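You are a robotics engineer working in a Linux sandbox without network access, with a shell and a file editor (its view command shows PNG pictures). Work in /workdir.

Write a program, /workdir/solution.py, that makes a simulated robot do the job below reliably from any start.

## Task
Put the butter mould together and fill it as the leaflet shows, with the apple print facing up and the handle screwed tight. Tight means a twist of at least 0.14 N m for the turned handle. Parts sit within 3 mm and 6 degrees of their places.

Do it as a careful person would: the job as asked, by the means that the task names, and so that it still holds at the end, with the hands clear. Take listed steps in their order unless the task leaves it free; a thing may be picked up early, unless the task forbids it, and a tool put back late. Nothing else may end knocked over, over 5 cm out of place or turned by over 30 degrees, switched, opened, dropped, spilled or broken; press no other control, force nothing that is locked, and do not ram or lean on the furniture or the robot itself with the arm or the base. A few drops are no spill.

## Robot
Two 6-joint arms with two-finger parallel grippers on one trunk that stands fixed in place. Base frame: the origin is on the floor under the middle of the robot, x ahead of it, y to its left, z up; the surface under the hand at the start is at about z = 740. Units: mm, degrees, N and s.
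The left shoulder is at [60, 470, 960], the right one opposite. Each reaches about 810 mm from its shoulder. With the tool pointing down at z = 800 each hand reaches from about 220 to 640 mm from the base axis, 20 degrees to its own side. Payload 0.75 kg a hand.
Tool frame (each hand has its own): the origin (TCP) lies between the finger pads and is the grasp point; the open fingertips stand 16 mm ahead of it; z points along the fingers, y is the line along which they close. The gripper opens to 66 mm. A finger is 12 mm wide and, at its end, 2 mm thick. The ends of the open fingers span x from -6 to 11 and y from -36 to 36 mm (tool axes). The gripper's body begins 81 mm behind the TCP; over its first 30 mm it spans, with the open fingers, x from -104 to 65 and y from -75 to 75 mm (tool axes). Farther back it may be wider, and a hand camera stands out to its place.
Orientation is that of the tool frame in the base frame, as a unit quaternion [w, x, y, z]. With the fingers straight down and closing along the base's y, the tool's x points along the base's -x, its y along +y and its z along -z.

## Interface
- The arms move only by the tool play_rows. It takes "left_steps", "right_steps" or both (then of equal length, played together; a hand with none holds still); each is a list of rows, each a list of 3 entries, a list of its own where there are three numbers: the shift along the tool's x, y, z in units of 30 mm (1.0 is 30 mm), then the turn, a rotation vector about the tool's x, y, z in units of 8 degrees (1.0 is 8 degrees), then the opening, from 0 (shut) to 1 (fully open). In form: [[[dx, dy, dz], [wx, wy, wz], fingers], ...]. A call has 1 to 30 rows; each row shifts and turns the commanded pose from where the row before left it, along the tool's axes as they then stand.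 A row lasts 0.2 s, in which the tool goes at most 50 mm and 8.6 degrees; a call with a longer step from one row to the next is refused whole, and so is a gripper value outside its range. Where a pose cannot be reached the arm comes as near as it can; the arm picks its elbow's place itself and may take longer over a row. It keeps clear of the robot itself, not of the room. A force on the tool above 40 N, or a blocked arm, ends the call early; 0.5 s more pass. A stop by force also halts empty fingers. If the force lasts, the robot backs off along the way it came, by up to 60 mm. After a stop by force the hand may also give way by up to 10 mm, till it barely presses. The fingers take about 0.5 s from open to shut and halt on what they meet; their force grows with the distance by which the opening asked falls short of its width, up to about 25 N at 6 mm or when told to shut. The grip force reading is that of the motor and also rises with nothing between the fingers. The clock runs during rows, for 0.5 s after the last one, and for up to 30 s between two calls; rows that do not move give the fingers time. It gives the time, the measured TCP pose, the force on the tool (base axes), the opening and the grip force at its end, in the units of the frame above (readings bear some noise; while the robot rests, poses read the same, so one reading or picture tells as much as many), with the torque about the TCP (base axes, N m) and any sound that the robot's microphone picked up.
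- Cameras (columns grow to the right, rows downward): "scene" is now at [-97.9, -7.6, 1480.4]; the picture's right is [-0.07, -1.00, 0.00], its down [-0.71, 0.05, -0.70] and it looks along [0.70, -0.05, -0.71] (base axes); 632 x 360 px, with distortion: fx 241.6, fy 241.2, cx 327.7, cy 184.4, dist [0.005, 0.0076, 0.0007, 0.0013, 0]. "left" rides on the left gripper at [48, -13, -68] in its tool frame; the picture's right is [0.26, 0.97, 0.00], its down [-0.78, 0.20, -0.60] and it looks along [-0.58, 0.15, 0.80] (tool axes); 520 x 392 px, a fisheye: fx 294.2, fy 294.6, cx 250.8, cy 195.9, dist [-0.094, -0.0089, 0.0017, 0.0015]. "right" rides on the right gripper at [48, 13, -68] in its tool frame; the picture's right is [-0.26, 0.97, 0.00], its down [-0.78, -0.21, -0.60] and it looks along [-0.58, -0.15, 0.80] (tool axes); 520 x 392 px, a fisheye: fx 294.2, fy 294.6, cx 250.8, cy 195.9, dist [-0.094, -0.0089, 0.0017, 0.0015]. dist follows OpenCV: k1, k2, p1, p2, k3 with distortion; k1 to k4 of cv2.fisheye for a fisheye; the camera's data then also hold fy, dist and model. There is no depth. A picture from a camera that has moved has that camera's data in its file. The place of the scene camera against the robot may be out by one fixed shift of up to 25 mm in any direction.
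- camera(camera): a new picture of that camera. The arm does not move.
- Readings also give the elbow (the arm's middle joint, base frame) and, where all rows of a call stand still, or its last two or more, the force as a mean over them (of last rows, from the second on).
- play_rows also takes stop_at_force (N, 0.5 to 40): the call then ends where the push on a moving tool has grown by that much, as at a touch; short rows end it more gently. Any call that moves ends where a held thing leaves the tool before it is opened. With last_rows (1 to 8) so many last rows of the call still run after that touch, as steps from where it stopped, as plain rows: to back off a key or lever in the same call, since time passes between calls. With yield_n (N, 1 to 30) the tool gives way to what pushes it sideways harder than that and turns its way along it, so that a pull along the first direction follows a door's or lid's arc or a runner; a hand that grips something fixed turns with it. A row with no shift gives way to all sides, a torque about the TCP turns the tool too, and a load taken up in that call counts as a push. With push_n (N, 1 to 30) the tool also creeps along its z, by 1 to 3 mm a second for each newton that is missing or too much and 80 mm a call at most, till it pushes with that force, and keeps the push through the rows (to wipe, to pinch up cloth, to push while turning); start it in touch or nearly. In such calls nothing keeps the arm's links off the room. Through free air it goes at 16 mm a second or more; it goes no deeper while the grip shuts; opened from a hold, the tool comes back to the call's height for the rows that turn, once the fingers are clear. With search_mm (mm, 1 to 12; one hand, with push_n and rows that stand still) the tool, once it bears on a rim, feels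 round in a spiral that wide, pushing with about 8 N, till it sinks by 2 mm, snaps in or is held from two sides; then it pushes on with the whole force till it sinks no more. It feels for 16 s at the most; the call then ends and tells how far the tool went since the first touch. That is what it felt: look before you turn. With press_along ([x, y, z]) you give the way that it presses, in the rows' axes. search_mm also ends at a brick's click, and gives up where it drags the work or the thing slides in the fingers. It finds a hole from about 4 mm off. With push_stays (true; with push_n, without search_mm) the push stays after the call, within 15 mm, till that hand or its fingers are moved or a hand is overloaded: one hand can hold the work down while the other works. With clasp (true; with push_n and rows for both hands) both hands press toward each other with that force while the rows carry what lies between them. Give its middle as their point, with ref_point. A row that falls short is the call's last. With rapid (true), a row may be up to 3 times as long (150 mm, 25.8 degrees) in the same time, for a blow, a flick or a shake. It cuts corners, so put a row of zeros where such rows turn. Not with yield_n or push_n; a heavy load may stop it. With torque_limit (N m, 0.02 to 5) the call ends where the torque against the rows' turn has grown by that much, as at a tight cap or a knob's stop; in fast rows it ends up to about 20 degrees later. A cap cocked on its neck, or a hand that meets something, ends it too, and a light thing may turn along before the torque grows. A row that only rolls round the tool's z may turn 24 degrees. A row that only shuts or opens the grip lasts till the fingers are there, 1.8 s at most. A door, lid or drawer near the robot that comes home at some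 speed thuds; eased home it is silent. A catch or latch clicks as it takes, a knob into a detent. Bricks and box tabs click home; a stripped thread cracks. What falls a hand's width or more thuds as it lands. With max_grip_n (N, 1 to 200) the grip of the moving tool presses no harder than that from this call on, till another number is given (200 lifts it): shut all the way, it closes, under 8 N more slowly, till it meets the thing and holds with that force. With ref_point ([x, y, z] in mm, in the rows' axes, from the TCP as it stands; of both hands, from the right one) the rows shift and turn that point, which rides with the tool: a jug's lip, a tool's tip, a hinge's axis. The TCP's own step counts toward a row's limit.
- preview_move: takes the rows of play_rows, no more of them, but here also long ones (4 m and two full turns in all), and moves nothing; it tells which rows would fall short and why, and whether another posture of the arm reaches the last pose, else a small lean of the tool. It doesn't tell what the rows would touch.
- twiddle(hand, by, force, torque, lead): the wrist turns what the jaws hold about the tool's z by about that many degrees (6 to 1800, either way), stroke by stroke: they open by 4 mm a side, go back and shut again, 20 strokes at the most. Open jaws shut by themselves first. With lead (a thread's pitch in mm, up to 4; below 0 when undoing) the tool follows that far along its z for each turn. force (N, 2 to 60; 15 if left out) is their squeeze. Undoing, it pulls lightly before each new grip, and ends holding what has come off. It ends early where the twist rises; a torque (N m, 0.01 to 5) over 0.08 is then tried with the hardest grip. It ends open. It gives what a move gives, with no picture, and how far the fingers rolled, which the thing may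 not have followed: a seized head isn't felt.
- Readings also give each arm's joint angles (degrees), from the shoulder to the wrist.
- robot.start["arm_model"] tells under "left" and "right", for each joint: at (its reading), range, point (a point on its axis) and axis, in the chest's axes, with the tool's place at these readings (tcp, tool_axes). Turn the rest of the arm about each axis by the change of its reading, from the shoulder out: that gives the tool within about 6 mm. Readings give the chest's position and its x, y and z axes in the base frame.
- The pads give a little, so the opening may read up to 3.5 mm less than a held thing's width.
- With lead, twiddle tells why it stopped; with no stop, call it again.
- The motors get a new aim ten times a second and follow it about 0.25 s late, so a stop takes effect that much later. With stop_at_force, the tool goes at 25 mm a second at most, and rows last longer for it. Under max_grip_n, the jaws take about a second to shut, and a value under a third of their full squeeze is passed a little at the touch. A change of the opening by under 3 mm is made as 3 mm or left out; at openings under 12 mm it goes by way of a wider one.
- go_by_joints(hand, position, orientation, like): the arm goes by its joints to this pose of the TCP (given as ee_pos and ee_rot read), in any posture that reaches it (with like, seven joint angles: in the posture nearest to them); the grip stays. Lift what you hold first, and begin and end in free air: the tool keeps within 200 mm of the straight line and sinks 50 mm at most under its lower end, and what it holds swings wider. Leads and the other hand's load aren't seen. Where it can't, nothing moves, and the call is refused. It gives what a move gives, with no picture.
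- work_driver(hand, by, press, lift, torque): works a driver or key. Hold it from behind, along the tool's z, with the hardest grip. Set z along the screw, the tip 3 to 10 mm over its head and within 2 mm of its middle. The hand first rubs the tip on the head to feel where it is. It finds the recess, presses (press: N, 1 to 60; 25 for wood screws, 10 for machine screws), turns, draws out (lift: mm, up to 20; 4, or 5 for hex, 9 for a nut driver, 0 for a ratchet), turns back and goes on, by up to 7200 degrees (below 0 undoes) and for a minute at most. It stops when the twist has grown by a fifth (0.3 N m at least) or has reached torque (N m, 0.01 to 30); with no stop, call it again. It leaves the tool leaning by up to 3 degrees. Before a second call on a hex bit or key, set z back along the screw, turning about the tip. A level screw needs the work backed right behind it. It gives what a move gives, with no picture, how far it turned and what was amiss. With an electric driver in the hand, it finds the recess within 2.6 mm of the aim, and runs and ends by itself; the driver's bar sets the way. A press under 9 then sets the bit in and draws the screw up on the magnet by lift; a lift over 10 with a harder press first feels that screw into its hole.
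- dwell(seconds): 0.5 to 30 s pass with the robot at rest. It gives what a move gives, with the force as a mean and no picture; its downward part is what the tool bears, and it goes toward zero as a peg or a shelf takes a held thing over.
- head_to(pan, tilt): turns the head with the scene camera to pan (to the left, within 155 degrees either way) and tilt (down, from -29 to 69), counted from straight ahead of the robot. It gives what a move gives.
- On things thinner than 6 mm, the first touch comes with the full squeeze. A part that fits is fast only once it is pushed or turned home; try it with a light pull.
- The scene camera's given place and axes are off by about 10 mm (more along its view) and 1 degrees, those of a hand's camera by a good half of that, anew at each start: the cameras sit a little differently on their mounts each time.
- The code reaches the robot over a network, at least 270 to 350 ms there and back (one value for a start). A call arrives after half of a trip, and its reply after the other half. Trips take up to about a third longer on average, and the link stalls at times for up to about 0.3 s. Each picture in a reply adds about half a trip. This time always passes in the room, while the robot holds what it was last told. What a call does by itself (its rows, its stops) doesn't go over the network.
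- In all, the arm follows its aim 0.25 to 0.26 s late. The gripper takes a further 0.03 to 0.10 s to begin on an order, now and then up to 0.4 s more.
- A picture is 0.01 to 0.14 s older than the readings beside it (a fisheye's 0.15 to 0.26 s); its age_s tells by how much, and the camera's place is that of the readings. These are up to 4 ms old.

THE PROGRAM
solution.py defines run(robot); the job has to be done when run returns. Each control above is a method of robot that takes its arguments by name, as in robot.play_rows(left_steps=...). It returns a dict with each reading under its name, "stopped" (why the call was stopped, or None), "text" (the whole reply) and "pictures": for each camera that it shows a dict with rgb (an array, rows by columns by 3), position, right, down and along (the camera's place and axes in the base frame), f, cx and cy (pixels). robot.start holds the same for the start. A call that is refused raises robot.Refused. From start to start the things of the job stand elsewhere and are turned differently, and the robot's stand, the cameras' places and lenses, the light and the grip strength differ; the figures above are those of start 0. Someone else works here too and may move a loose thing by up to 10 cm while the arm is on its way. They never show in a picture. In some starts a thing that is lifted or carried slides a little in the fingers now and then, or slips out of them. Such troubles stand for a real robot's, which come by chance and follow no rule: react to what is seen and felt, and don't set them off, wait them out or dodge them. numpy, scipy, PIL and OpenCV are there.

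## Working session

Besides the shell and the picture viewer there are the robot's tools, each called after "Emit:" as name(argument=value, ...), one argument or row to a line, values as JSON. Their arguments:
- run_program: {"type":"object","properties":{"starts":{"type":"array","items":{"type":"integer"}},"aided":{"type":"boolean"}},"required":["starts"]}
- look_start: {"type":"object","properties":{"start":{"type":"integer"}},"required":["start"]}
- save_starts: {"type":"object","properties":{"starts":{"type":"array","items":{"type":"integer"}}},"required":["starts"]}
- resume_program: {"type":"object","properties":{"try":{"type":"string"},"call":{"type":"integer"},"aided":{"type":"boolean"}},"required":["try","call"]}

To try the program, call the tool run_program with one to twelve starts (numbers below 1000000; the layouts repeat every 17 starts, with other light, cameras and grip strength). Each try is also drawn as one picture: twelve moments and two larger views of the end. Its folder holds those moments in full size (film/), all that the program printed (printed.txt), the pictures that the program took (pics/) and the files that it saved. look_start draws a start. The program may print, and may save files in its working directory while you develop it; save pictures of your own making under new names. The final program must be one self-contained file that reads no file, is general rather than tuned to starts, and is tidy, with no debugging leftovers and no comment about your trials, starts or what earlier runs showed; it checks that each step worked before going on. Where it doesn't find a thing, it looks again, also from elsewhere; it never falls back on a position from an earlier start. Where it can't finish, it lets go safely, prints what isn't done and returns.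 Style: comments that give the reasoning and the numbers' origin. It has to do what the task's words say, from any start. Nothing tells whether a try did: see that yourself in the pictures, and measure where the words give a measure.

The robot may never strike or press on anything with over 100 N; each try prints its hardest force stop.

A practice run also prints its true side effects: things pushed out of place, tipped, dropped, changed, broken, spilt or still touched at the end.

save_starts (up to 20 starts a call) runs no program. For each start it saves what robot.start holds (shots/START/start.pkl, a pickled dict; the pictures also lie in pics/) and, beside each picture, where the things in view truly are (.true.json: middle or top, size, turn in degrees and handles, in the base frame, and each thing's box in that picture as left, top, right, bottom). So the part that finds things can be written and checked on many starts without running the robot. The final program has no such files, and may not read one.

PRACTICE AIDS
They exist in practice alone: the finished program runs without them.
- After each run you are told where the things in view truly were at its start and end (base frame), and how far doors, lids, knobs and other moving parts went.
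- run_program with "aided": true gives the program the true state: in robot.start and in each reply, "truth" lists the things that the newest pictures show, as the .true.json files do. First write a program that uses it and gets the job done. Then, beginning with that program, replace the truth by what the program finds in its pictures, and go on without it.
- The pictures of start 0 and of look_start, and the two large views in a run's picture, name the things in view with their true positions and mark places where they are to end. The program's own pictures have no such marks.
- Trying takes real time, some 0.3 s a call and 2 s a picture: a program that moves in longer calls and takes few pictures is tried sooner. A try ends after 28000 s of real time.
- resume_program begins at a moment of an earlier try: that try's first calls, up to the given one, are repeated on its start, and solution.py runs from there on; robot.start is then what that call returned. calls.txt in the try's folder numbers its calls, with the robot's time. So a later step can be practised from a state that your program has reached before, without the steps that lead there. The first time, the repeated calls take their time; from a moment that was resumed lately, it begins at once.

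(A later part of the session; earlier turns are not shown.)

```bash
cd /workdir && ls -la . src dev && wc -l src/*.py && cat src/a_geometry.py src/b_shapes.py
```

```text
.:
total 84
drwxr-xr-x  9 agent agent  4096 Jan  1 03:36 .
drwxr-xr-x 22 root  root   4096 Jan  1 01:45 ..
drwxr-xr-x  2 agent agent  4096 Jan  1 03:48 dev
drwxr-xr-x  2 agent agent  4096 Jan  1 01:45 pics
drwxr-xr-x 18 agent agent  4096 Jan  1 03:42 runs
drwxr-xr-x 59 agent agent  4096 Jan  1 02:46 shots
-rw-r--r--  1 agent agent 45995 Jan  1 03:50 solution.py
drwxr-xr-x  2 agent agent  4096 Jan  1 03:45 src
drwxr-xr-x  3 agent agent  4096 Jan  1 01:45 start0
drwxr-xr-x  2 agent agent  4096 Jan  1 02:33 tmp

dev:
total 148
drwxr-xr-x 2 agent agent  4096 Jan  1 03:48 .
drwxr-xr-x 9 agent agent  4096 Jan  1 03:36 ..
-rw-r--r-- 1 agent agent  3218 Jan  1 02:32 ba.py
-rw-r--r-- 1 agent agent  3592 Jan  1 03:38 ba2.py
-rw-r--r-- 1 agent agent   270 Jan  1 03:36 build.py
-rw-r--r-- 1 agent agent  2487 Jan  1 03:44 dbg.py
-rw-r--r-- 1 agent agent  1625 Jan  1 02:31 f1.py
-rw-r--r-- 1 agent agent  4407 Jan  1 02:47 fing.py
-rw-r--r-- 1 agent agent  1657 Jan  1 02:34 k1.py
-rw-r--r-- 1 agent agent  1104 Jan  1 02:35 k2.py
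-rw-r--r-- 1 agent agent  1014 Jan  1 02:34 kin0.py
-rw-r--r-- 1 agent agent  1559 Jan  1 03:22 lay.py
-rw-r--r-- 1 agent agent  2290 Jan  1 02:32 models0.py
-rw-r--r-- 1 agent agent   945 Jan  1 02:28 mont.py
-rw-r--r-- 1 agent agent   745 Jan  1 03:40 rec.py
-rw-r--r-- 1 agent agent  1347 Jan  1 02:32 rect.py
-rw-r--r-- 1 agent agent 45995 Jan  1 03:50 sol.py
-rw-r--r-- 1 agent agent  1354 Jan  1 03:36 t1.py
-rw-r--r-- 1 agent agent  1400 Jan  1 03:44 t2.py
-rw-r--r-- 1 agent agent  2616 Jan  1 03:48 t3.py
-rw-r--r-- 1 agent agent  7794 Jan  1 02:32 vis0.py
-rw-r--r-- 1 agent agent  1000 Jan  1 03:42 x_survey.py
-rw-r--r-- 1 agent agent  4573 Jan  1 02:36 xlib.py

src:
total 68
drwxr-xr-x 2 agent agent  4096 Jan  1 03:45 .
drwxr-xr-x 9 agent agent  4096 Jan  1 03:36 ..
-rw-r--r-- 1 agent agent  4169 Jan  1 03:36 a_geometry.py
-rw-r--r-- 1 agent agent 10818 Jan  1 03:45 b_shapes.py
-rw-r--r-- 1 agent agent  8964 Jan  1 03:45 c_vision.py
-rw-r--r-- 1 agent agent 10699 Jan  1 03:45 d_world.py
-rw-r--r-- 1 agent agent  6421 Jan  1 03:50 e_find.py
-rw-r--r-- 1 agent agent  4926 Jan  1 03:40 f_arm.py
  121 src/a_geometry.py
  169 src/b_shapes.py
  144 src/c_vision.py
  225 src/d_world.py
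  113 src/e_find.py
   98 src/f_arm.py
  870 total
import cv2
import numpy as np
from scipy.spatial.transform import Rotation

TABLE = 740.0  # height of the work top; all lengths are in mm, all angles in degrees


class Trouble(Exception):
    """A step could not be done as planned."""


# ------------------------------------------------------------------ geometry

def pose(R=None, p=None):
    T = np.eye(4)
    if R is not None:
        T[:3, :3] = R
    if p is not None:
        T[:3, 3] = p
    return T


def inv(T):
    return pose(T[:3, :3].T, -T[:3, :3].T @ T[:3, 3])


def turn(x=0.0, y=0.0, z=0.0):
    """The pose turned by the rotation vector (x, y, z)."""
    return pose(cv2.Rodrigues(np.radians([x, y, z], dtype=float))[0])


def shift(x=0.0, y=0.0, z=0.0):
    return pose(None, (x, y, z))


def step(v):
    """The pose given by three shifts and a rotation vector."""
    return shift(*v[:3]) @ turn(*v[3:])


def unstep(T):
    return np.r_[T[:3, 3], Rotation.from_matrix(T[:3, :3]).as_rotvec(degrees=True)]


def apply(T, P):
    return np.asarray(P, float) @ T[:3, :3].T + T[:3, 3]


def adjoint(T):
    """Takes a small step in the axes of T to the same step in the axes that T is given in."""
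    R, A = T[:3, :3], np.zeros((6, 6))
    A[:3, :3] = A[3:, 3:] = R
    A[:3, 3:] = np.radians(np.cross(T[:3, 3], R.T).T)
    return A


def unit(v):
    return v / (np.linalg.norm(v, axis=-1, keepdims=True) + 1e-12)


def heading(v):
    return float(np.degrees(np.arctan2(v[1], v[0])))


def wrap(angle):
    return (angle + 180.0) % 360.0 - 180.0


def flat(x, y, yaw, height=0.0):
    """The pose of a thing that stands level, so high above the table."""
    return shift(x, y, TABLE + height) @ turn(z=yaw)


def ramp(value, low, high):
    return np.clip((value - low) / (high - low), 0.0, 1.0)


DOWN = turn(y=180)  # the tool pointing down, its camera on the side of -x

# ---------------------------------------------------------------- kinematics
# Link lengths and joint ranges are those of robot.start["arm_model"]. The left arm mirrors
# the right one in the signs of its readings only, so both use the same formulae here.

SHOULDER = {"left": np.array([60.0, 470.0, 960.0]), "right": np.array([60.0, -470.0, 960.0])}
UPPER_ARM, FOREARM, WRIST_TO_TCP, ELBOW_KINK = 305.85, 300.0, 199.73, 11.227
# Well inside the ranges, and clear of the straight elbow and the straight wrist.
JOINT_LOW = np.array([-150.0, -90.0, 25.0, -120.0, 12.0, -170.0])
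JOINT_HIGH = np.array([150.0, 67.0, 160.0, 120.0, 122.0, 170.0])


def chain(side, q):
    """The tool's pose, and a point and the direction of each joint's axis."""
    waist = shift(*SHOULDER[side]) @ turn(z=q[0])
    elbow = waist @ turn(y=q[1] + ELBOW_KINK) @ shift(z=UPPER_ARM)
    wrist = elbow @ turn(y=q[2] - ELBOW_KINK) @ shift(z=FOREARM) @ turn(z=q[3])
    tool = wrist @ turn(y=q[4]) @ turn(z=q[5]) @ shift(z=WRIST_TO_TCP)
    points = np.array([T[:3, 3] for T in (waist, waist, elbow, wrist, wrist, wrist)])
    axes = np.array([waist[:3, 2], waist[:3, 1], waist[:3, 1], wrist[:3, 2], wrist[:3, 1], tool[:3, 2]])
    return tool, points, axes


def solve_joints(side, T):
    """Joint angles (elbow up) for one tool pose or a stack of them; too far gives a straight elbow."""
    R = T[..., :3, :3]
    w = T[..., :3, 3] - WRIST_TO_TCP * R[..., 2] - SHOULDER[side]
    waist = np.arctan2(w[..., 1], w[..., 0])
    bend = np.arccos(np.clip(((w * w).sum(-1) - UPPER_ARM ** 2 - FOREARM ** 2) / (2 * UPPER_ARM * FOREARM), -1, 1))
    lean = (np.arctan2(np.hypot(w[..., 0], w[..., 1]), w[..., 2])
            - np.arctan2(FOREARM * np.sin(bend), UPPER_ARM + FOREARM * np.cos(bend)))
    forearm = Rotation.from_euler("ZY", np.stack([waist, lean + bend], -1)).as_matrix()
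    M = np.swapaxes(forearm, -1, -2) @ R
    q = np.stack([waist, lean, bend, np.arctan2(M[..., 1, 2], M[..., 0, 2]),
                  np.arccos(np.clip(M[..., 2, 2], -1, 1)), np.arctan2(M[..., 2, 1], -M[..., 2, 0])], -1)
    return np.degrees(q) + [0, -ELBOW_KINK, ELBOW_KINK, 0, 0, 0]


def joint_room(q):
    """How far the tightest joint is from its limit; below zero the pose is out of reach."""
    return np.minimum(q - JOINT_LOW, JOINT_HIGH - q).min(-1)


# -------------------------------------------------------------------- shapes

class Shape:
    """A solid made of boxes (x0, x1, y0, y1, z0, z1) and turned pieces (x, y, [(z, radius), ...]).

    It keeps points along its edges, each with the edge's direction and the normals of the two
    faces that meet there. Rings (x, y, z, radius) are circles that show on a top face.
    """

    def __init__(self, colour, boxes=(), turned=(), rings=(), bevel=1.0):
        self.colour = colour
        self.boxes = np.array([[b[0::2], b[1::2]] for b in boxes], float).reshape(-1, 2, 3)
        self.turned = [(np.array([x, y], float), np.array(profile, float)) for x, y, profile in turned]
        blocks = [[[*(c - p[:, 1].max()), p[0, 0]], [*(c + p[:, 1].max()), p[-1, 0]]] for c, p in self.turned]
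        self.blocks = np.concatenate([self.boxes, np.reshape(blocks, (-1, 2, 3))])
        self.low, self.high = self.blocks[:, 0].min(0), self.blocks[:, 1].max(0)
        self.middle, self.radius = (self.low + self.high) / 2, np.linalg.norm(self.high - self.low) / 2
        edges = [e for box in self.boxes for e in self._box_edges(box, bevel)]
        for centre, profile in self.turned:
            line = np.vstack([[profile[0, 0], 0], profile, [profile[-1, 0], 0]])
            normals = unit(np.diff(line, axis=0)[:, ::-1] * [-1, 1])
            edges += [self._ring(*centre, z, r, a, b) for (z, r), a, b in zip(profile, normals, normals[1:])]
        edges += [self._ring(*ring, (1, 0), (1, 0)) for ring in rings]
        self.edge = np.concatenate([np.full(len(e[0]), i) for i, e in enumerate(edges)])
        self.points, self.along, self.face_a, self.face_b, self.convex, self.bevel = map(np.concatenate, zip(*edges))
        self.skin = self._skin()

    def _box_edges(self, box, bevel):
        for a in range(3):
            d, u, v = np.roll(np.eye(3), -a, axis=0)
            length = (box[1] - box[0]) @ d - 2 * (bevel + 1)
            n = int(length / 3.7) + 1
            run = np.outer(box[0] @ d + bevel + 1 + length * (np.arange(n) + 0.5) / n, d)
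            signs = np.array([(1, 1), (1, -1), (-1, 1), (-1, -1)])
            for P in (run + box[i] * u + box[j] * v for i in (0, 1) for j in (0, 1)):
                # Of the four quarters round a real edge, one (convex) or three (concave) are solid.
                solid = np.stack([self._in_boxes(P + 0.2 * (i * u + j * v)) for i, j in signs], 1)
                real = solid.sum(1) % 2 == 1
                convex = solid[real].sum(1) == 1
                out = np.where(convex[:, None], -signs[solid[real].argmax(1)], signs[solid[real].argmin(1)])
                yield P[real], np.tile(d, (real.sum(), 1)), out[:, :1] * u, out[:, 1:] * v, convex, convex * bevel

    @staticmethod
    def _ring(x, y, z, radius, normal_a, normal_b):
        n = 24 if radius > 8 else 12
        angle = np.arange(n) * 2 * np.pi / n
        out, up = np.c_[np.cos(angle), np.sin(angle), np.zeros(n)], np.array([0.0, 0.0, 1.0])
        a, b = (rise * up + outward * out for rise, outward in (normal_a, normal_b))
        return [x, y, z] + radius * out, np.cross(up, out), a, b, np.ones(n, bool), np.zeros(n)

    def _in_boxes(self, P):
        return ((P[:, None] > self.boxes[:, 0]) & (P[:, None] < self.boxes[:, 1])).all(2).any(1)

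    def _skin(self):
        """Points spread through the solid, a little under its surface, for colour and clearance tests."""
        grids = [np.stack(np.meshgrid(*(np.linspace(a + 2, b - 2, int((b - a) / 12) + 2) for a, b in box.T)), -1)
                 for box in self.boxes]
        for centre, profile in self.turned:
            for z in np.linspace(profile[0, 0] + 2, profile[-1, 0] - 2, 5):
                grids.append(self._ring(*centre, z, np.interp(z, *profile.T) - 2, (0, 1), (0, 1))[0])
        return np.vstack([g.reshape(-1, 3) for g in grids])

    def outline(self, eye):
        """Edge points that face the eye: place, direction, outward direction (on the silhouette), edge number."""
        view = eye - self.points
        sees_a, sees_b = (self.face_a * view).sum(1) > 0, (self.face_b * view).sum(1) > 0
        corner = self.face_a + self.face_b
        out = unit(np.cross(self.along, view))
        out *= (np.sign((out * corner).sum(1)) * (sees_a != sees_b))[:, None]
        # A rounded edge shows where the line of sight grazes it, or else at its middle.
        P = self.points + self.bevel[:, None] * (np.where((sees_a != sees_b)[:, None], out, unit(corner)) - corner)
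        keep = np.where(self.convex, sees_a | sees_b, sees_a & sees_b)
        parts = [(P[keep], self.along[keep], out[keep], self.edge[keep])]
        for centre, profile in self.turned:
            for (z0, r0), (z1, r1) in zip(profile, profile[1:]):
                slope, t = (r1 - r0) / (z1 - z0), np.array([[0.2], [0.5], [0.8]])
                grazing = (r0 + slope * (eye[2] - z0)) / np.linalg.norm(eye[:2] - centre)
                for sign in (1, -1) if abs(grazing) < 1 else ():
                    angle = np.radians(heading(eye[:2] - centre)) + sign * np.arccos(grazing)
                    u = np.array([np.cos(angle), np.sin(angle)])
                    parts.append((np.c_[centre + (r0 + (r1 - r0) * t) * u, z0 + (z1 - z0) * t],
                                  np.tile(unit(np.r_[slope * u, 1]), (3, 1)), np.tile(unit(np.r_[u, -slope]), (3, 1)),
                                  np.full(3, self.edge[-1] + len(parts))))
        return [np.concatenate(column) for column in zip(*parts)]

    def hides(self, eye, P):
        """Which of the points lie behind the solid, seen from the eye."""
        far = np.linalg.norm(P - eye, axis=1)
        ray = (P - eye) / far[:, None] + 1e-9
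        thin = 0.2  # lets the solid's own silhouette through
        a, b = ((corner - eye) / ray[:, None] for corner in (self.blocks[:, 0] + thin, self.blocks[:, 1] - thin))
        enter, leave = np.minimum(a, b).max(2), np.minimum(np.maximum(a, b).min(2), far[:, None] - 2.0)
        hit = (enter < leave) & (leave > 0)
        for k, (centre, profile) in enumerate(self.turned, len(self.boxes)):
            i = np.nonzero(hit[:, k])[0]
            Q = eye + ray[i] * np.linspace(enter[i, k], leave[i, k], 16)[..., None]
            inside = np.linalg.norm(Q[..., :2] - centre, axis=-1) < np.interp(Q[..., 2], *profile.T) - 0.3
            hit[i, k] = inside.any(0)
        return hit.any(1)

    def distance(self, P):
        """Distance of each point from the solid, below zero inside it."""
        d = np.maximum(self.blocks[:, 0] - P[..., None, :], P[..., None, :] - self.blocks[:, 1])
        return (np.linalg.norm(np.maximum(d, 0), axis=-1) + np.minimum(d.max(-1), 0)).min(-1)


def both(*boxes, axis):
    """The boxes and their mirror images along x (axis 0) or y (axis 1)."""
    i = 2 * axis
    return [c for b in boxes for c in (b, (*b[:i], -b[i + 1], -b[i], *b[i + 2:]))]


def make_shapes(g):
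    rack = lambda length, width, slot, gap, rail: Shape("grey", [(-length, length, -width, width, 0, 8)] + both(
        (-length, length, slot + gap, slot + gap + rail, 8, g.rh), (-length, length, slot - gap - rail, slot - gap, 8, g.rh), axis=1))
    return {
        "base": Shape("wood", [(-g.bl, g.bl, -g.bw, g.bw, 0, g.sf), (-g.sl, g.sl, -g.si, g.si, g.sf, g.bh)]
                      + both((-g.sl, g.sl, g.so, g.bw, g.sf, g.bh), axis=1) + both((g.sl, g.bl, -g.bw, g.bw, g.sf, g.bh), axis=0),
                      [(x, 0, [(g.bh, g.pr), (g.pt, g.pr)]) for x in (-g.px, g.px)], bevel=g.bev),
        "print": Shape("wood", [(-g.pL, g.pL, -g.pW, g.pW, 0, g.pH)], rings=[(x, 0, g.pH, g.hr) for x in (-g.hx, g.hx)], bevel=g.bev),
        "side": Shape("wood", [(-g.gx0, g.gx0, -g.sT, g.sT, 0, g.sH)] + both(
            (g.gx0, g.gx1, -g.sT, g.gf, 0, g.sH), (g.gx1, g.n0, -g.sT, g.sT, 0, g.sH), (g.n0, g.n1, -g.sT, g.sT, 0, g.st), (g.n1, g.sL, -g.sT, g.sT, 0, g.sH), axis=0), bevel=g.bev),
        "end": Shape("wood", [(-g.eT, g.eT, -g.eW, g.eW, 0, g.eH)], bevel=g.bev),
        "clamp": Shape("wood", [(-g.cT, g.cT, -g.ci, g.ci, g.cb, g.cH)] + both((-g.cT, g.cT, g.ci, g.cL, 0, g.cH), axis=1), bevel=g.bev),
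        "butter": Shape("butter", [(-g.uL, g.uL, -g.uW, g.uW, 0, g.uH)], bevel=g.ubev),
        "press": Shape("wood", [(-g.qL, g.qL, -g.qW, g.qW, 0, g.ph)], [(0, 0, [(g.ph, g.sr), (g.stud, g.sr)])], bevel=g.bev),
        "handle": Shape("wood", turned=[(0, 0, [(0, g.hr0), (g.h1, g.hr0), (g.h2, g.hr1), (g.h3, g.hr1), (g.h4, g.hR), (g.h5, g.hR), (g.h6, g.hr2)])]),
        "slate": Shape("grey", [(-65, 65, -42, 42, 0, 7)]),
        "long rack": rack(70, 44, g.sp, g.rg, g.rw), "short rack": rack(30, 41, g.sp2, g.rg2, g.rw),
    }


DIM = dict(bev=0.0, bl=108, bw=61.8, sf=13, bh=22, sl=89.2, si=29, so=42.4, px=39, pr=3.7, pt=31, pL=50, pW=28.5, pH=11.8, hx=38.8, hr=4.2,
           gx0=51.1, gx1=62.3, gf=2.1, sT=6, sH=75, n0=68.4, n1=79.6, st=68.5, sL=88, eT=5, eW=32.9, eH=65, cT=5, ci=42.6, cb=18, cH=34.8, cL=52,
           uL=49.1, uW=27, uH=44.2, ubev=3.5, qL=50.2, qW=28.2, ph=15, sr=3.75, stud=28.5,
           hr0=12.8, h1=4, h2=10, hr1=9.9, h3=15, h4=22.3, hR=16.7, h5=36.8, h6=42, hr2=10, rh=19.4, sp=28.1, sp2=26.1, rg=7.4, rg2=6.1, rw=6.1)
SHAPES = make_shapes(type("G", (), DIM))


class Fingers:
    """The two fingers at one opening, as the hand's own camera sees them (measured in its pictures)."""

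    colour = "dark"
    middle, radius = np.zeros(3), 40.0
    # Corners of one finger: x, distance outward from the pad's face, z.
    TIP = [(-1.3, -0.1, 16.0), (8.3, 0.0, 16.2), (8.3, 1.9, 16.4), (-1.3, 1.9, 16.0)]
    WAIST = [(-17.5, 4.2, -30.0), (15.0, 4.2, -30.0), (17.8, 21.5, -30.0), (-17.5, 21.5, -30.0)]
    ROOT = [(-32.0, 8.0, -72.0), (24.0, 8.0, -72.0), (26.0, 40.0, -72.0), (-32.0, 40.0, -72.0)]

    def __init__(self, width):
        self.width = width
        self.corners = [(np.array([self.TIP, self.WAIST, self.ROOT]) + [0, width / 2, 0]) * [1, s, 1] for s in (1, -1)]
        self.skin = np.vstack([np.linspace(tip.mean(0), waist.mean(0), 12)[1:] for tip, waist, _ in self.corners])

    def outline(self, eye):
        parts = []
        for tip, waist, _ in self.corners:
            for a, b, n in ((tip[0], waist[0], 16), (tip[0], tip[1], 3), (tip[2], (tip[2] + 2 * waist[2]) / 3, 16)):
                P = np.linspace(a, b, n + 3)[2:-1]
                out = unit(np.cross(b - a, eye - P))
                out *= np.sign((out * (P - (tip.mean(0) + waist.mean(0)) / 2)).sum(1))[:, None]
                parts.append((P, np.tile(unit(b - a), (n, 1)), out, np.full(n, len(parts))))
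        return [np.concatenate(column) for column in zip(*parts)]

    def hulls(self):
        """Points along the edges of each finger's two convex pieces."""
        return [np.linspace(c[i], c[i + 1], 6).reshape(-1, 3) for c in self.corners for i in (0, 1)]
```

```bash
cd /workdir && cat src/c_vision.py
```

```text
# ------------------------------------------------------------------ pictures

class Picture:
    """One camera picture with its lens model and the colour maps that the search works on."""

    def __init__(self, data, arm=None):
        self.arm, self.joints = arm, arm and arm.q.copy()
        self.focal, self.centre = np.array([data["f"], data["fy"]]), np.array([data["cx"], data["cy"]])
        self.lens, self.fisheye = data["dist"], data["model"] == "fisheye"
        self.rgb = cv2.GaussianBlur(np.asarray(data["rgb"], np.float32), (0, 0), 0.6)
        self.size = np.array(self.rgb.shape[1::-1])
        self.blocked = self.rgb.max(2) < 6  # the black corners of a fisheye; the robot is added later
        r, g, b = cv2.split(self.rgb)
        # Warmth is counted from the blue table's own, which takes out the colour cast: then slate
        # shows 0.12, the racks 0.19, wood and butter over 0.28. Green tells butter from wood.
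        warmth, green = (r - b) / (r + b + 20), (g - b) / np.maximum(r - b, 10)
        blue = warmth[warmth < -0.04]
        warmth = warmth - (np.median(blue) if blue.size > 0.03 * r.size else -0.11)
        table, warm, yellow = 1 - ramp(warmth, 0.03, 0.08), ramp(warmth, 0.17, 0.3), ramp(green, 0.57, 0.68)
        bright = self.rgb.max(2) / np.percentile(self.rgb.max(2), 75)
        self.maps = {"wood": warm * (1 - yellow), "butter": warm * yellow, "table": table,
                     "grey": (1 - table) * (1 - ramp(warmth, 0.22, 0.34)),
                     "dark": (1 - warm) * (1 - ramp(bright, 0.4, 0.65)), "shade": np.log(self.rgb.mean(2) + 12) * 3}
        self.slopes = {}

    def project(self, P):
        """Pixels of points given in the camera's axes (OpenCV's two lens models)."""
        k, xy = self.lens, P[..., :2]
        if self.fisheye:
            r = np.hypot(P[..., 0], P[..., 1]) + 1e-9
            angle = np.minimum(np.arctan2(r, P[..., 2]), 1.4)
            xy = xy * (angle * np.polyval([*k[3::-1], 1], angle ** 2) / r)[..., None]
        else:
            xy = xy / np.maximum(P[..., 2:], 1.0)
            r = np.minimum((xy * xy).sum(-1, keepdims=True), 9.0)
            xy = xy * (1 + r * (k[0] + r * k[1]) + 2 * (xy @ [k[3], k[2]])[..., None]) + r * [k[3], k[2]]
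        return xy * self.focal + self.centre

    def sample(self, image, uv, outside=0.0):
        """The image's values at pixels of shape (..., n, 2)."""
        grid = uv.reshape(-1, uv.shape[-2], 2).astype(np.float32)
        values = cv2.remap(image, grid, None, cv2.INTER_LINEAR, borderValue=(outside,) * 4)
        return values.reshape(uv.shape[:-1] + image.shape[2:])

    def clear(self, uv):
        """Which pixels lie well inside the picture and are not covered by the robot."""
        i = np.clip(uv, 0, self.size - 1).astype(int)
        return ((uv > 5) & (uv < self.size - 6)).all(-1) & ~self.blocked[i[..., 1], i[..., 0]]

    def slope(self, name, blur):
        """Gradient of a colour map, scaled so that a full step gives 1 at any blur."""
        if (name, blur) not in self.slopes:
            gy, gx = np.gradient(cv2.GaussianBlur(self.maps[name].astype(np.float32), (0, 0), blur))
            self.slopes[name, blur] = np.dstack([gx, gy]) * np.float32(2.5 * np.hypot(blur, 0.8))
        return self.slopes[name, blur]

    def find_edges(self, uv, normal, spread):
        """How far along each normal the likeliest edge lies, in pixels, and how sure it is (0 to 1)."""
        k = np.arange(-int(2.5 * spread) - 2.5, int(2.5 * spread) + 2.6, 0.5)
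        lines = uv[:, None] + k[:, None] * normal[:, None]
        along = (normal[:, ::-1] * [1, -1])[:, None]
        colours = sum(self.sample(self.rgb, lines + j * along) for j in (-1.5, -0.5, 0.5, 1.5)) / 4
        change = np.linalg.norm(colours[:, 3:] - colours[:, :-3], axis=2)
        contrast = change / (np.linalg.norm(colours[:, 3:] + colours[:, :-3], axis=2) / 2 + 30)
        before, here, after, contrast, k = change[:, :-2], change[:, 1:-1], change[:, 2:], contrast[:, 1:-1], k[2:-3] + 0.25
        sure = (here >= before) & (here > after) & (contrast > 0.025)  # 2.5 % is above the grain
        sure = sure * contrast ** 2 / (contrast ** 2 + 0.06 ** 2)
        best = np.arange(len(uv)), (sure * np.exp(-0.5 * (k / spread) ** 2)).argmax(1)
        between = 0.25 * (before - after)[best] / np.minimum((before - 2 * here + after)[best], -1e-6)
        return k[best[1]] + np.clip(between, -0.25, 0.25), sure[best]


class Sighting:
    """The edges of a shape that a picture should show when the shape has pose T in the camera's axes."""

    def __init__(self, picture, shape, T, others=()):
        self.picture, self.shape = picture, shape
        columns = shape.outline(inv(T)[:3, 3])
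        P = apply(T, np.vstack([columns[0], shape.skin]))
        seen = picture.clear(picture.project(P)) & (P[:, 2] > 0.35 * np.linalg.norm(P, axis=1))
        n = len(columns[0])
        for other, U in others:
            i = np.nonzero(seen[:n] if other is shape and U is T else seen)[0]
            seen[i] = ~other.hides(inv(U)[:3, 3], apply(inv(U), P[i]))
        self.points, self.along, self.out, self.edge = (c[seen[:n]] for c in columns)
        self.skin, self.in_view = shape.skin[seen[n:]], seen[n:].mean()

    def linearise(self, T):
        """Pixels and normals of the edge points, and how the pixels move with a small step of T."""
        P, R, project = apply(T, self.points), T[:3, :3], self.picture.project
        uv = project(P)
        move = np.stack([(project(P + 0.01 * R[:, i]) - uv) / 0.01 for i in range(3)], -1)
        normal = unit(np.einsum("nij,nj->ni", move, self.along))[:, ::-1] * [1, -1]
        normal *= np.where(np.einsum("ni,nij,nj->n", normal, move, self.out) < 0, -1, 1)[:, None]
        return uv, normal, np.concatenate([move, np.radians(np.cross(self.points[:, None], move))], -1)

    def search(self, T, cov, random):
        """The step from T, drawn from its covariance, that lays the edges best on the picture's."""
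        picture, colour = self.picture, self.shape.colour
        values, vectors = np.linalg.eigh(cov)
        root, x = vectors * np.sqrt(np.maximum(values, 0)), np.zeros(6)
        pick = random.permutation(len(self.points))[:160]
        rim = self.out[pick].any(1)
        _, normal, J = (c[pick] for c in self.linearise(T))
        spread = np.sqrt(((J @ root) ** 2).sum((1, 2)).mean())
        draws = random.normal(size=(int(np.clip(150 * spread, 300, 2500)), 6)) * 1.2
        for blur in [b for b in (8, 4, 2) if b < 0.6 * spread] + [2, 1, 1, 1]:
            steps = draws @ root.T
            R = Rotation.from_rotvec(steps[:, 3:], degrees=True).as_matrix()
            uv = picture.project(apply(T, self.points[pick] @ R.transpose(0, 2, 1) + steps[:, None, :3]))
            # Across the silhouette the part's colour has to end; inner edges only change in shade.
            score = np.clip(-(picture.sample(picture.slope(colour, blur), uv) * normal).sum(-1), -0.3, 0.8) * rim
            if blur <= 2:
                score = score + 0.6 * np.tanh(np.abs((picture.sample(picture.slope("shade", blur), uv) * normal).sum(-1)) * 2)
            elite = draws[np.argsort(0.004 * (draws ** 2).sum(1) - score.mean(1))[:20]]
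            x = root @ elite[0]
            scatter = (random.normal(size=(280, 20)) @ (elite - elite.mean(0))) / 7
            draws = np.vstack([elite, elite[random.integers(10, size=280)] + scatter
                               + random.normal(size=(280, 6)) * 0.3 * blur / max(spread, 1)])
        return x

    def refine(self, T, cov, x):
        """Gauss-Newton from step x. Gives the step, the picture's information on it and the share of edges found."""
        for spread in (2.0, 1.4, 1.0, 1.0):
            uv, normal, J = self.linearise(T @ step(x))
            J = np.einsum("ni,nij->nj", normal, J)
            offset, sure = self.picture.find_edges(uv, normal, spread)
            offset, previous = offset + J @ x, x
            for _ in range(3):
                miss = offset - J @ x
                weight = sure / (1 + (miss / (0.6 * spread)) ** 2) ** 2 * np.where(self.out.any(1), 1.0, 0.5)
                # An edge's points share its error (about 0.3 pixel), so a long edge counts little more than a short one.
                weight /= 0.3 ** 2 * (2 + 0.5 * np.bincount(self.edge, weight)[self.edge])
                information, pull = J.T @ (J * weight[:, None]), J.T @ (weight * offset)
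                x = cov @ np.linalg.solve(np.eye(6) + information @ cov, pull)
        found = np.minimum(2 * sure, 1) * (np.abs(offset - J @ x) < 1.1)
        return x, information, pull, np.average(found, weights=np.where(self.out.any(1), 1.0, 0.5))

    def colour_share(self, T):
        """The share of the part's surface that shows its colour."""
        uv = self.picture.project(apply(T, self.skin))
        return self.picture.sample(self.picture.maps[self.shape.colour], uv[None]).mean() if len(uv) else 1.0
```

```bash
cd /workdir && cat src/d_world.py
```

```text
# ----------------------------------------------------------------- estimator
# The arms read several degrees off, and the fits leave about a millimetre of play. So one Kalman
# filter carries everything that is uncertain: each arm's joint offsets, each camera's mount and
# each part's pose, as a tree of frames. Every picture corrects all of them together.

class Frame:
    """A pose relative to a parent frame (None: the room), with six uncertain numbers."""

    def __init__(self, world, parent, local, sigma):
        self.world, self.parent, self.local = world, parent, local
        self.slot = slice(len(world.cov), len(world.cov) + 6)
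        world.frames.append(self)
        world.cov = np.pad(world.cov, (0, 6))
        world.cov[self.slot, self.slot] = np.diag(np.square(sigma))

    def pose(self):
        return self.local if self.parent is None else self.parent.pose() @ self.local

    def own_motion(self):
        return adjoint(self.pose())

    def motion(self):
        """How this frame moves in the room with each of the filter's numbers."""
        G = np.zeros((6, len(self.world.cov))) if self.parent is None else self.parent.motion()
        G[:, self.slot] = self.own_motion()
        return G

    def relative(self, other):
        """How this frame moves against another (None: the room), in its own axes."""
        return adjoint(inv(self.pose())) @ (self.motion() - (0 if other is None else other.motion()))

    def correct(self, x):
        self.local = self.local @ step(x)

    def loosen(self, sigma, keep=1.0, axes=None):
        """Adds uncertainty along the given axes (a pose in the room); keep is the share of the old error that stays."""
        A = np.eye(6) if axes is None else adjoint(inv(self.pose()) @ axes)
        F, cov = A @ np.diag(np.ones(6) * keep) @ np.linalg.inv(A), self.world.cov
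        cov[self.slot] = F @ cov[self.slot]
        cov[:, self.slot] = cov[:, self.slot] @ F.T
        cov[self.slot, self.slot] += A @ np.diag(np.square(sigma)) @ A.T

    def set_pose(self, T):
        self.local = T if self.parent is None else inv(self.parent.pose()) @ T

    def attach(self, parent):
        """From now on this frame moves with another one."""
        T, F = self.pose(), np.eye(len(self.world.cov))
        F[self.slot] = self.relative(parent)
        self.world.cov = F @ self.world.cov @ F.T
        self.parent = parent
        self.set_pose(T)

    def rides_on(self, other):
        return self is other or (self.parent is not None and self.parent.rides_on(other))


class Joints(Frame):
    """The end of an arm; its uncertain numbers are the offsets of the six joint readings."""

    def __init__(self, world, parent, side, q):
        super().__init__(world, parent, chain(side, q)[0], [1.0, 1.5, 1.5, 2.0, 2.0, 2.5])
        self.side, self.q, self.offset = side, q, np.zeros(6)

    def own_motion(self):
        _, points, axes = chain(self.side, self.q + self.offset)
        return adjoint(self.parent.pose()) @ np.vstack([np.radians(np.cross(points, axes)).T, axes.T])

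    def correct(self, x):
        self.offset = self.offset + x
        self.local = chain(self.side, self.q + self.offset)[0]


class Body(Frame):
    def __init__(self, world, kind, parent, local, sigma):
        super().__init__(world, parent, local, sigma)
        self.kind, self.shape = kind, SHAPES[kind]
        world.bodies.append(self)

    def middle(self):
        return apply(self.pose(), self.shape.middle)


class Linkage:
    """The frames of one arm: its foot, its joints, the tool and the camera on it."""

    # The cameras' nominal mounts, from the poses that come with their pictures.
    MOUNT = {"left": (47.362, -12.531, -67.542, -31.157, -23.953, 72.406),
             "right": (47.593, 12.637, -68.495, -25.668, -33.379, 100.801)}
    DRIFT = np.array([0.5, 0.5, 0.5, 0.15, 0.15, 0.15])  # what fixed joint offsets leave unexplained

    def __init__(self, world, side, q):
        self.world, self.side, self.width = world, side, 66.0
        self.foot = Frame(world, None, np.eye(4), [1.0, 1.0, 1.0, 0.05, 0.05, 0.05])
        self.joints = Joints(world, self.foot, side, q)
        self.tool = Frame(world, self.joints, np.eye(4), self.DRIFT)
        self.camera = Frame(world, self.tool, step(self.MOUNT[side]), [5, 5, 5, 0.4, 0.4, 0.4])
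        world.arms.append(self)

    @property
    def q(self):
        return self.joints.q

    def moved_to(self, q):
        """Takes new joint readings. The unexplained part of the error is forgotten over some 25 degrees of travel."""
        keep = np.exp(-np.linalg.norm((q - self.q) * [1, 1, 1, 0.5, 0.5, 0.5]) / 25 - 0.01)
        self.joints.q = q
        self.joints.correct(np.zeros(6))
        self.tool.local = step(keep * unstep(self.tool.local))
        self.tool.loosen(self.DRIFT * np.sqrt(1 - keep ** 2), keep)

    def joints_for(self, T):
        """The readings at which the tool truly has pose T (or each pose of a stack)."""
        return solve_joints(self.side, inv(self.foot.local) @ T @ inv(self.tool.local)) - self.joints.offset

    def hulls(self):
        """The arm as convex clouds of points in the room."""
        T, points = self.tool.pose(), chain(self.side, self.q)[1]
        palm = np.array([(x, y, z) for x in (-60, 0, 70) for y in (-75, 0, 75) for z in (-81, -130)])
        ball = 55 * np.vstack([np.eye(3), -np.eye(3)])
        links = [(points[0], points[2]), (points[2], points[3]), (points[3], apply(T, (0, 0, -120)))]
        return ([apply(T, h) for h in Fingers(self.width).hulls()],
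                [apply(T, palm)] + [(np.linspace(a, b, 5)[:, None] + ball).reshape(-1, 3) for a, b in links])


class World:
    def __init__(self):
        self.cov, self.frames, self.bodies, self.arms = np.zeros((0, 0)), [], [], []
        self.random = np.random.default_rng(0)
        self.scene_camera = None

    def save(self):
        return self.cov.copy(), list(self.bodies), [(f, dict(f.__dict__)) for f in self.frames]

    def restore(self, saved):
        self.cov, self.bodies, self.frames = saved[0].copy(), list(saved[1]), [f for f, _ in saved[2]]
        for frame, state in saved[2]:
            frame.__dict__.update(state)

    def camera_of(self, picture):
        """The picture's camera, with its arm set back to where it was at the time."""
        if picture.arm is None:
            return self.scene_camera
        if not np.array_equal(picture.arm.q, picture.joints):
            picture.arm.moved_to(picture.joints)
        return picture.arm.camera

    def mask_robot(self, picture):
        to_camera, mask = inv(self.camera_of(picture).pose()), picture.blocked.astype(np.uint8)
        for arm in self.arms:
            fingers, rest = arm.hulls()
            for hull in fingers if arm is picture.arm else fingers + rest:
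                P = apply(to_camera, hull)
                P = P[P[:, 2] > -0.2 * np.linalg.norm(P, axis=1)] if arm is picture.arm else P[P[:, 2] > 20]
                if len(P) > 2:
                    cv2.fillConvexPoly(mask, cv2.convexHull(picture.project(P).round().astype(np.int32)), 1)
        picture.blocked = cv2.dilate(mask, cv2.getStructuringElement(cv2.MORPH_ELLIPSE, (9, 9))) > 0

    def absorb(self, H, information, pull):
        """The Kalman update for a measurement of the six numbers H x, given in information form."""
        gain = self.cov @ H.T @ np.linalg.inv(np.eye(6) + information @ H @ self.cov @ H.T)
        x = gain @ pull
        cov = self.cov - gain @ information @ H @ self.cov
        self.cov = (cov + cov.T) / 2
        for frame in self.frames:
            frame.correct(x[frame.slot])

    def sighting(self, picture, shape, T, ignore=()):
        """What the picture should show of a shape at T (camera's axes), among the known bodies."""
        to_camera, others = inv(self.camera_of(picture).pose()), [(shape, T)]
        here = apply(T, shape.middle)
        for body in self.bodies:
            U = to_camera @ body.pose()
            there = apply(U, body.shape.middle)
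            apart = np.arccos(np.clip(unit(here) @ unit(there), -1, 1))
            if body not in ignore and apart < 1.6 * (shape.radius / np.linalg.norm(here) + body.shape.radius / np.linalg.norm(there)):
                others.append((body.shape, U))
        return Sighting(picture, shape, T, others)

    def match(self, picture, frame, sight, least=0.55):
        """Fits a frame's shape to the picture and, if it fits, corrects the filter.

        sight(T) gives the Sighting for a pose. Returns the share of edges found; None if too little is in view.
        """
        camera = self.camera_of(picture)
        T, H = inv(camera.pose()) @ frame.pose(), frame.relative(camera)
        cov, seen, x = H @ self.cov @ H.T, sight(T), np.zeros(6)
        if len(seen.points) < 20:
            return None
        _, normal, J = seen.linearise(T)
        spread = np.sqrt(np.einsum("nij,jk,nik->n", J, cov, J).mean())  # in pixels
        if spread > 5:
            # A wide search can mistake one edge for another unless most of the shape is in view.
            least = max(least, 0.7)
            if seen.in_view < 0.5:
                return None
        if spread > 1.2:
            x = seen.search(T, cov, self.random)
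            seen = sight(T @ step(x))
            if len(seen.points) < 20:
                return None
        x, information, pull, share = seen.refine(T, cov, x)
        share *= ramp(seen.colour_share(T @ step(x)), 0.2, 0.7)
        if share >= least:
            self.absorb(H, information, pull)
            if np.abs(x).max() > 1.5:
                # A large correction is not linear in the filter's numbers: make the rest of it as well.
                H = frame.relative(camera)
                rest = unstep(inv(inv(camera.pose()) @ frame.pose()) @ T @ step(x))
                x = self.cov @ H.T @ np.linalg.solve(H @ self.cov @ H.T + 1e-6 * np.eye(6), rest)
                for f in self.frames:
                    f.correct(x[f.slot])
        return share if share >= least else 0.0

    def see(self, picture, body, least=0.55):
        return self.match(picture, body, lambda T: self.sighting(picture, body.shape, T, [body]), least)

    def observe(self, picture, first=()):
        """Matches all bodies near enough to be measured, the largest in the picture first."""
        eye = self.camera_of(picture).pose()[:3, 3]
        size = {b: b.shape.radius / np.linalg.norm(b.middle() - eye) for b in self.bodies}
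        near = [b for b in self.bodies if np.linalg.norm(b.middle() - eye) < 520 and b not in first]
        return {b: self.see(picture, b) for b in [*first, *sorted(near, key=size.get, reverse=True)]}
```

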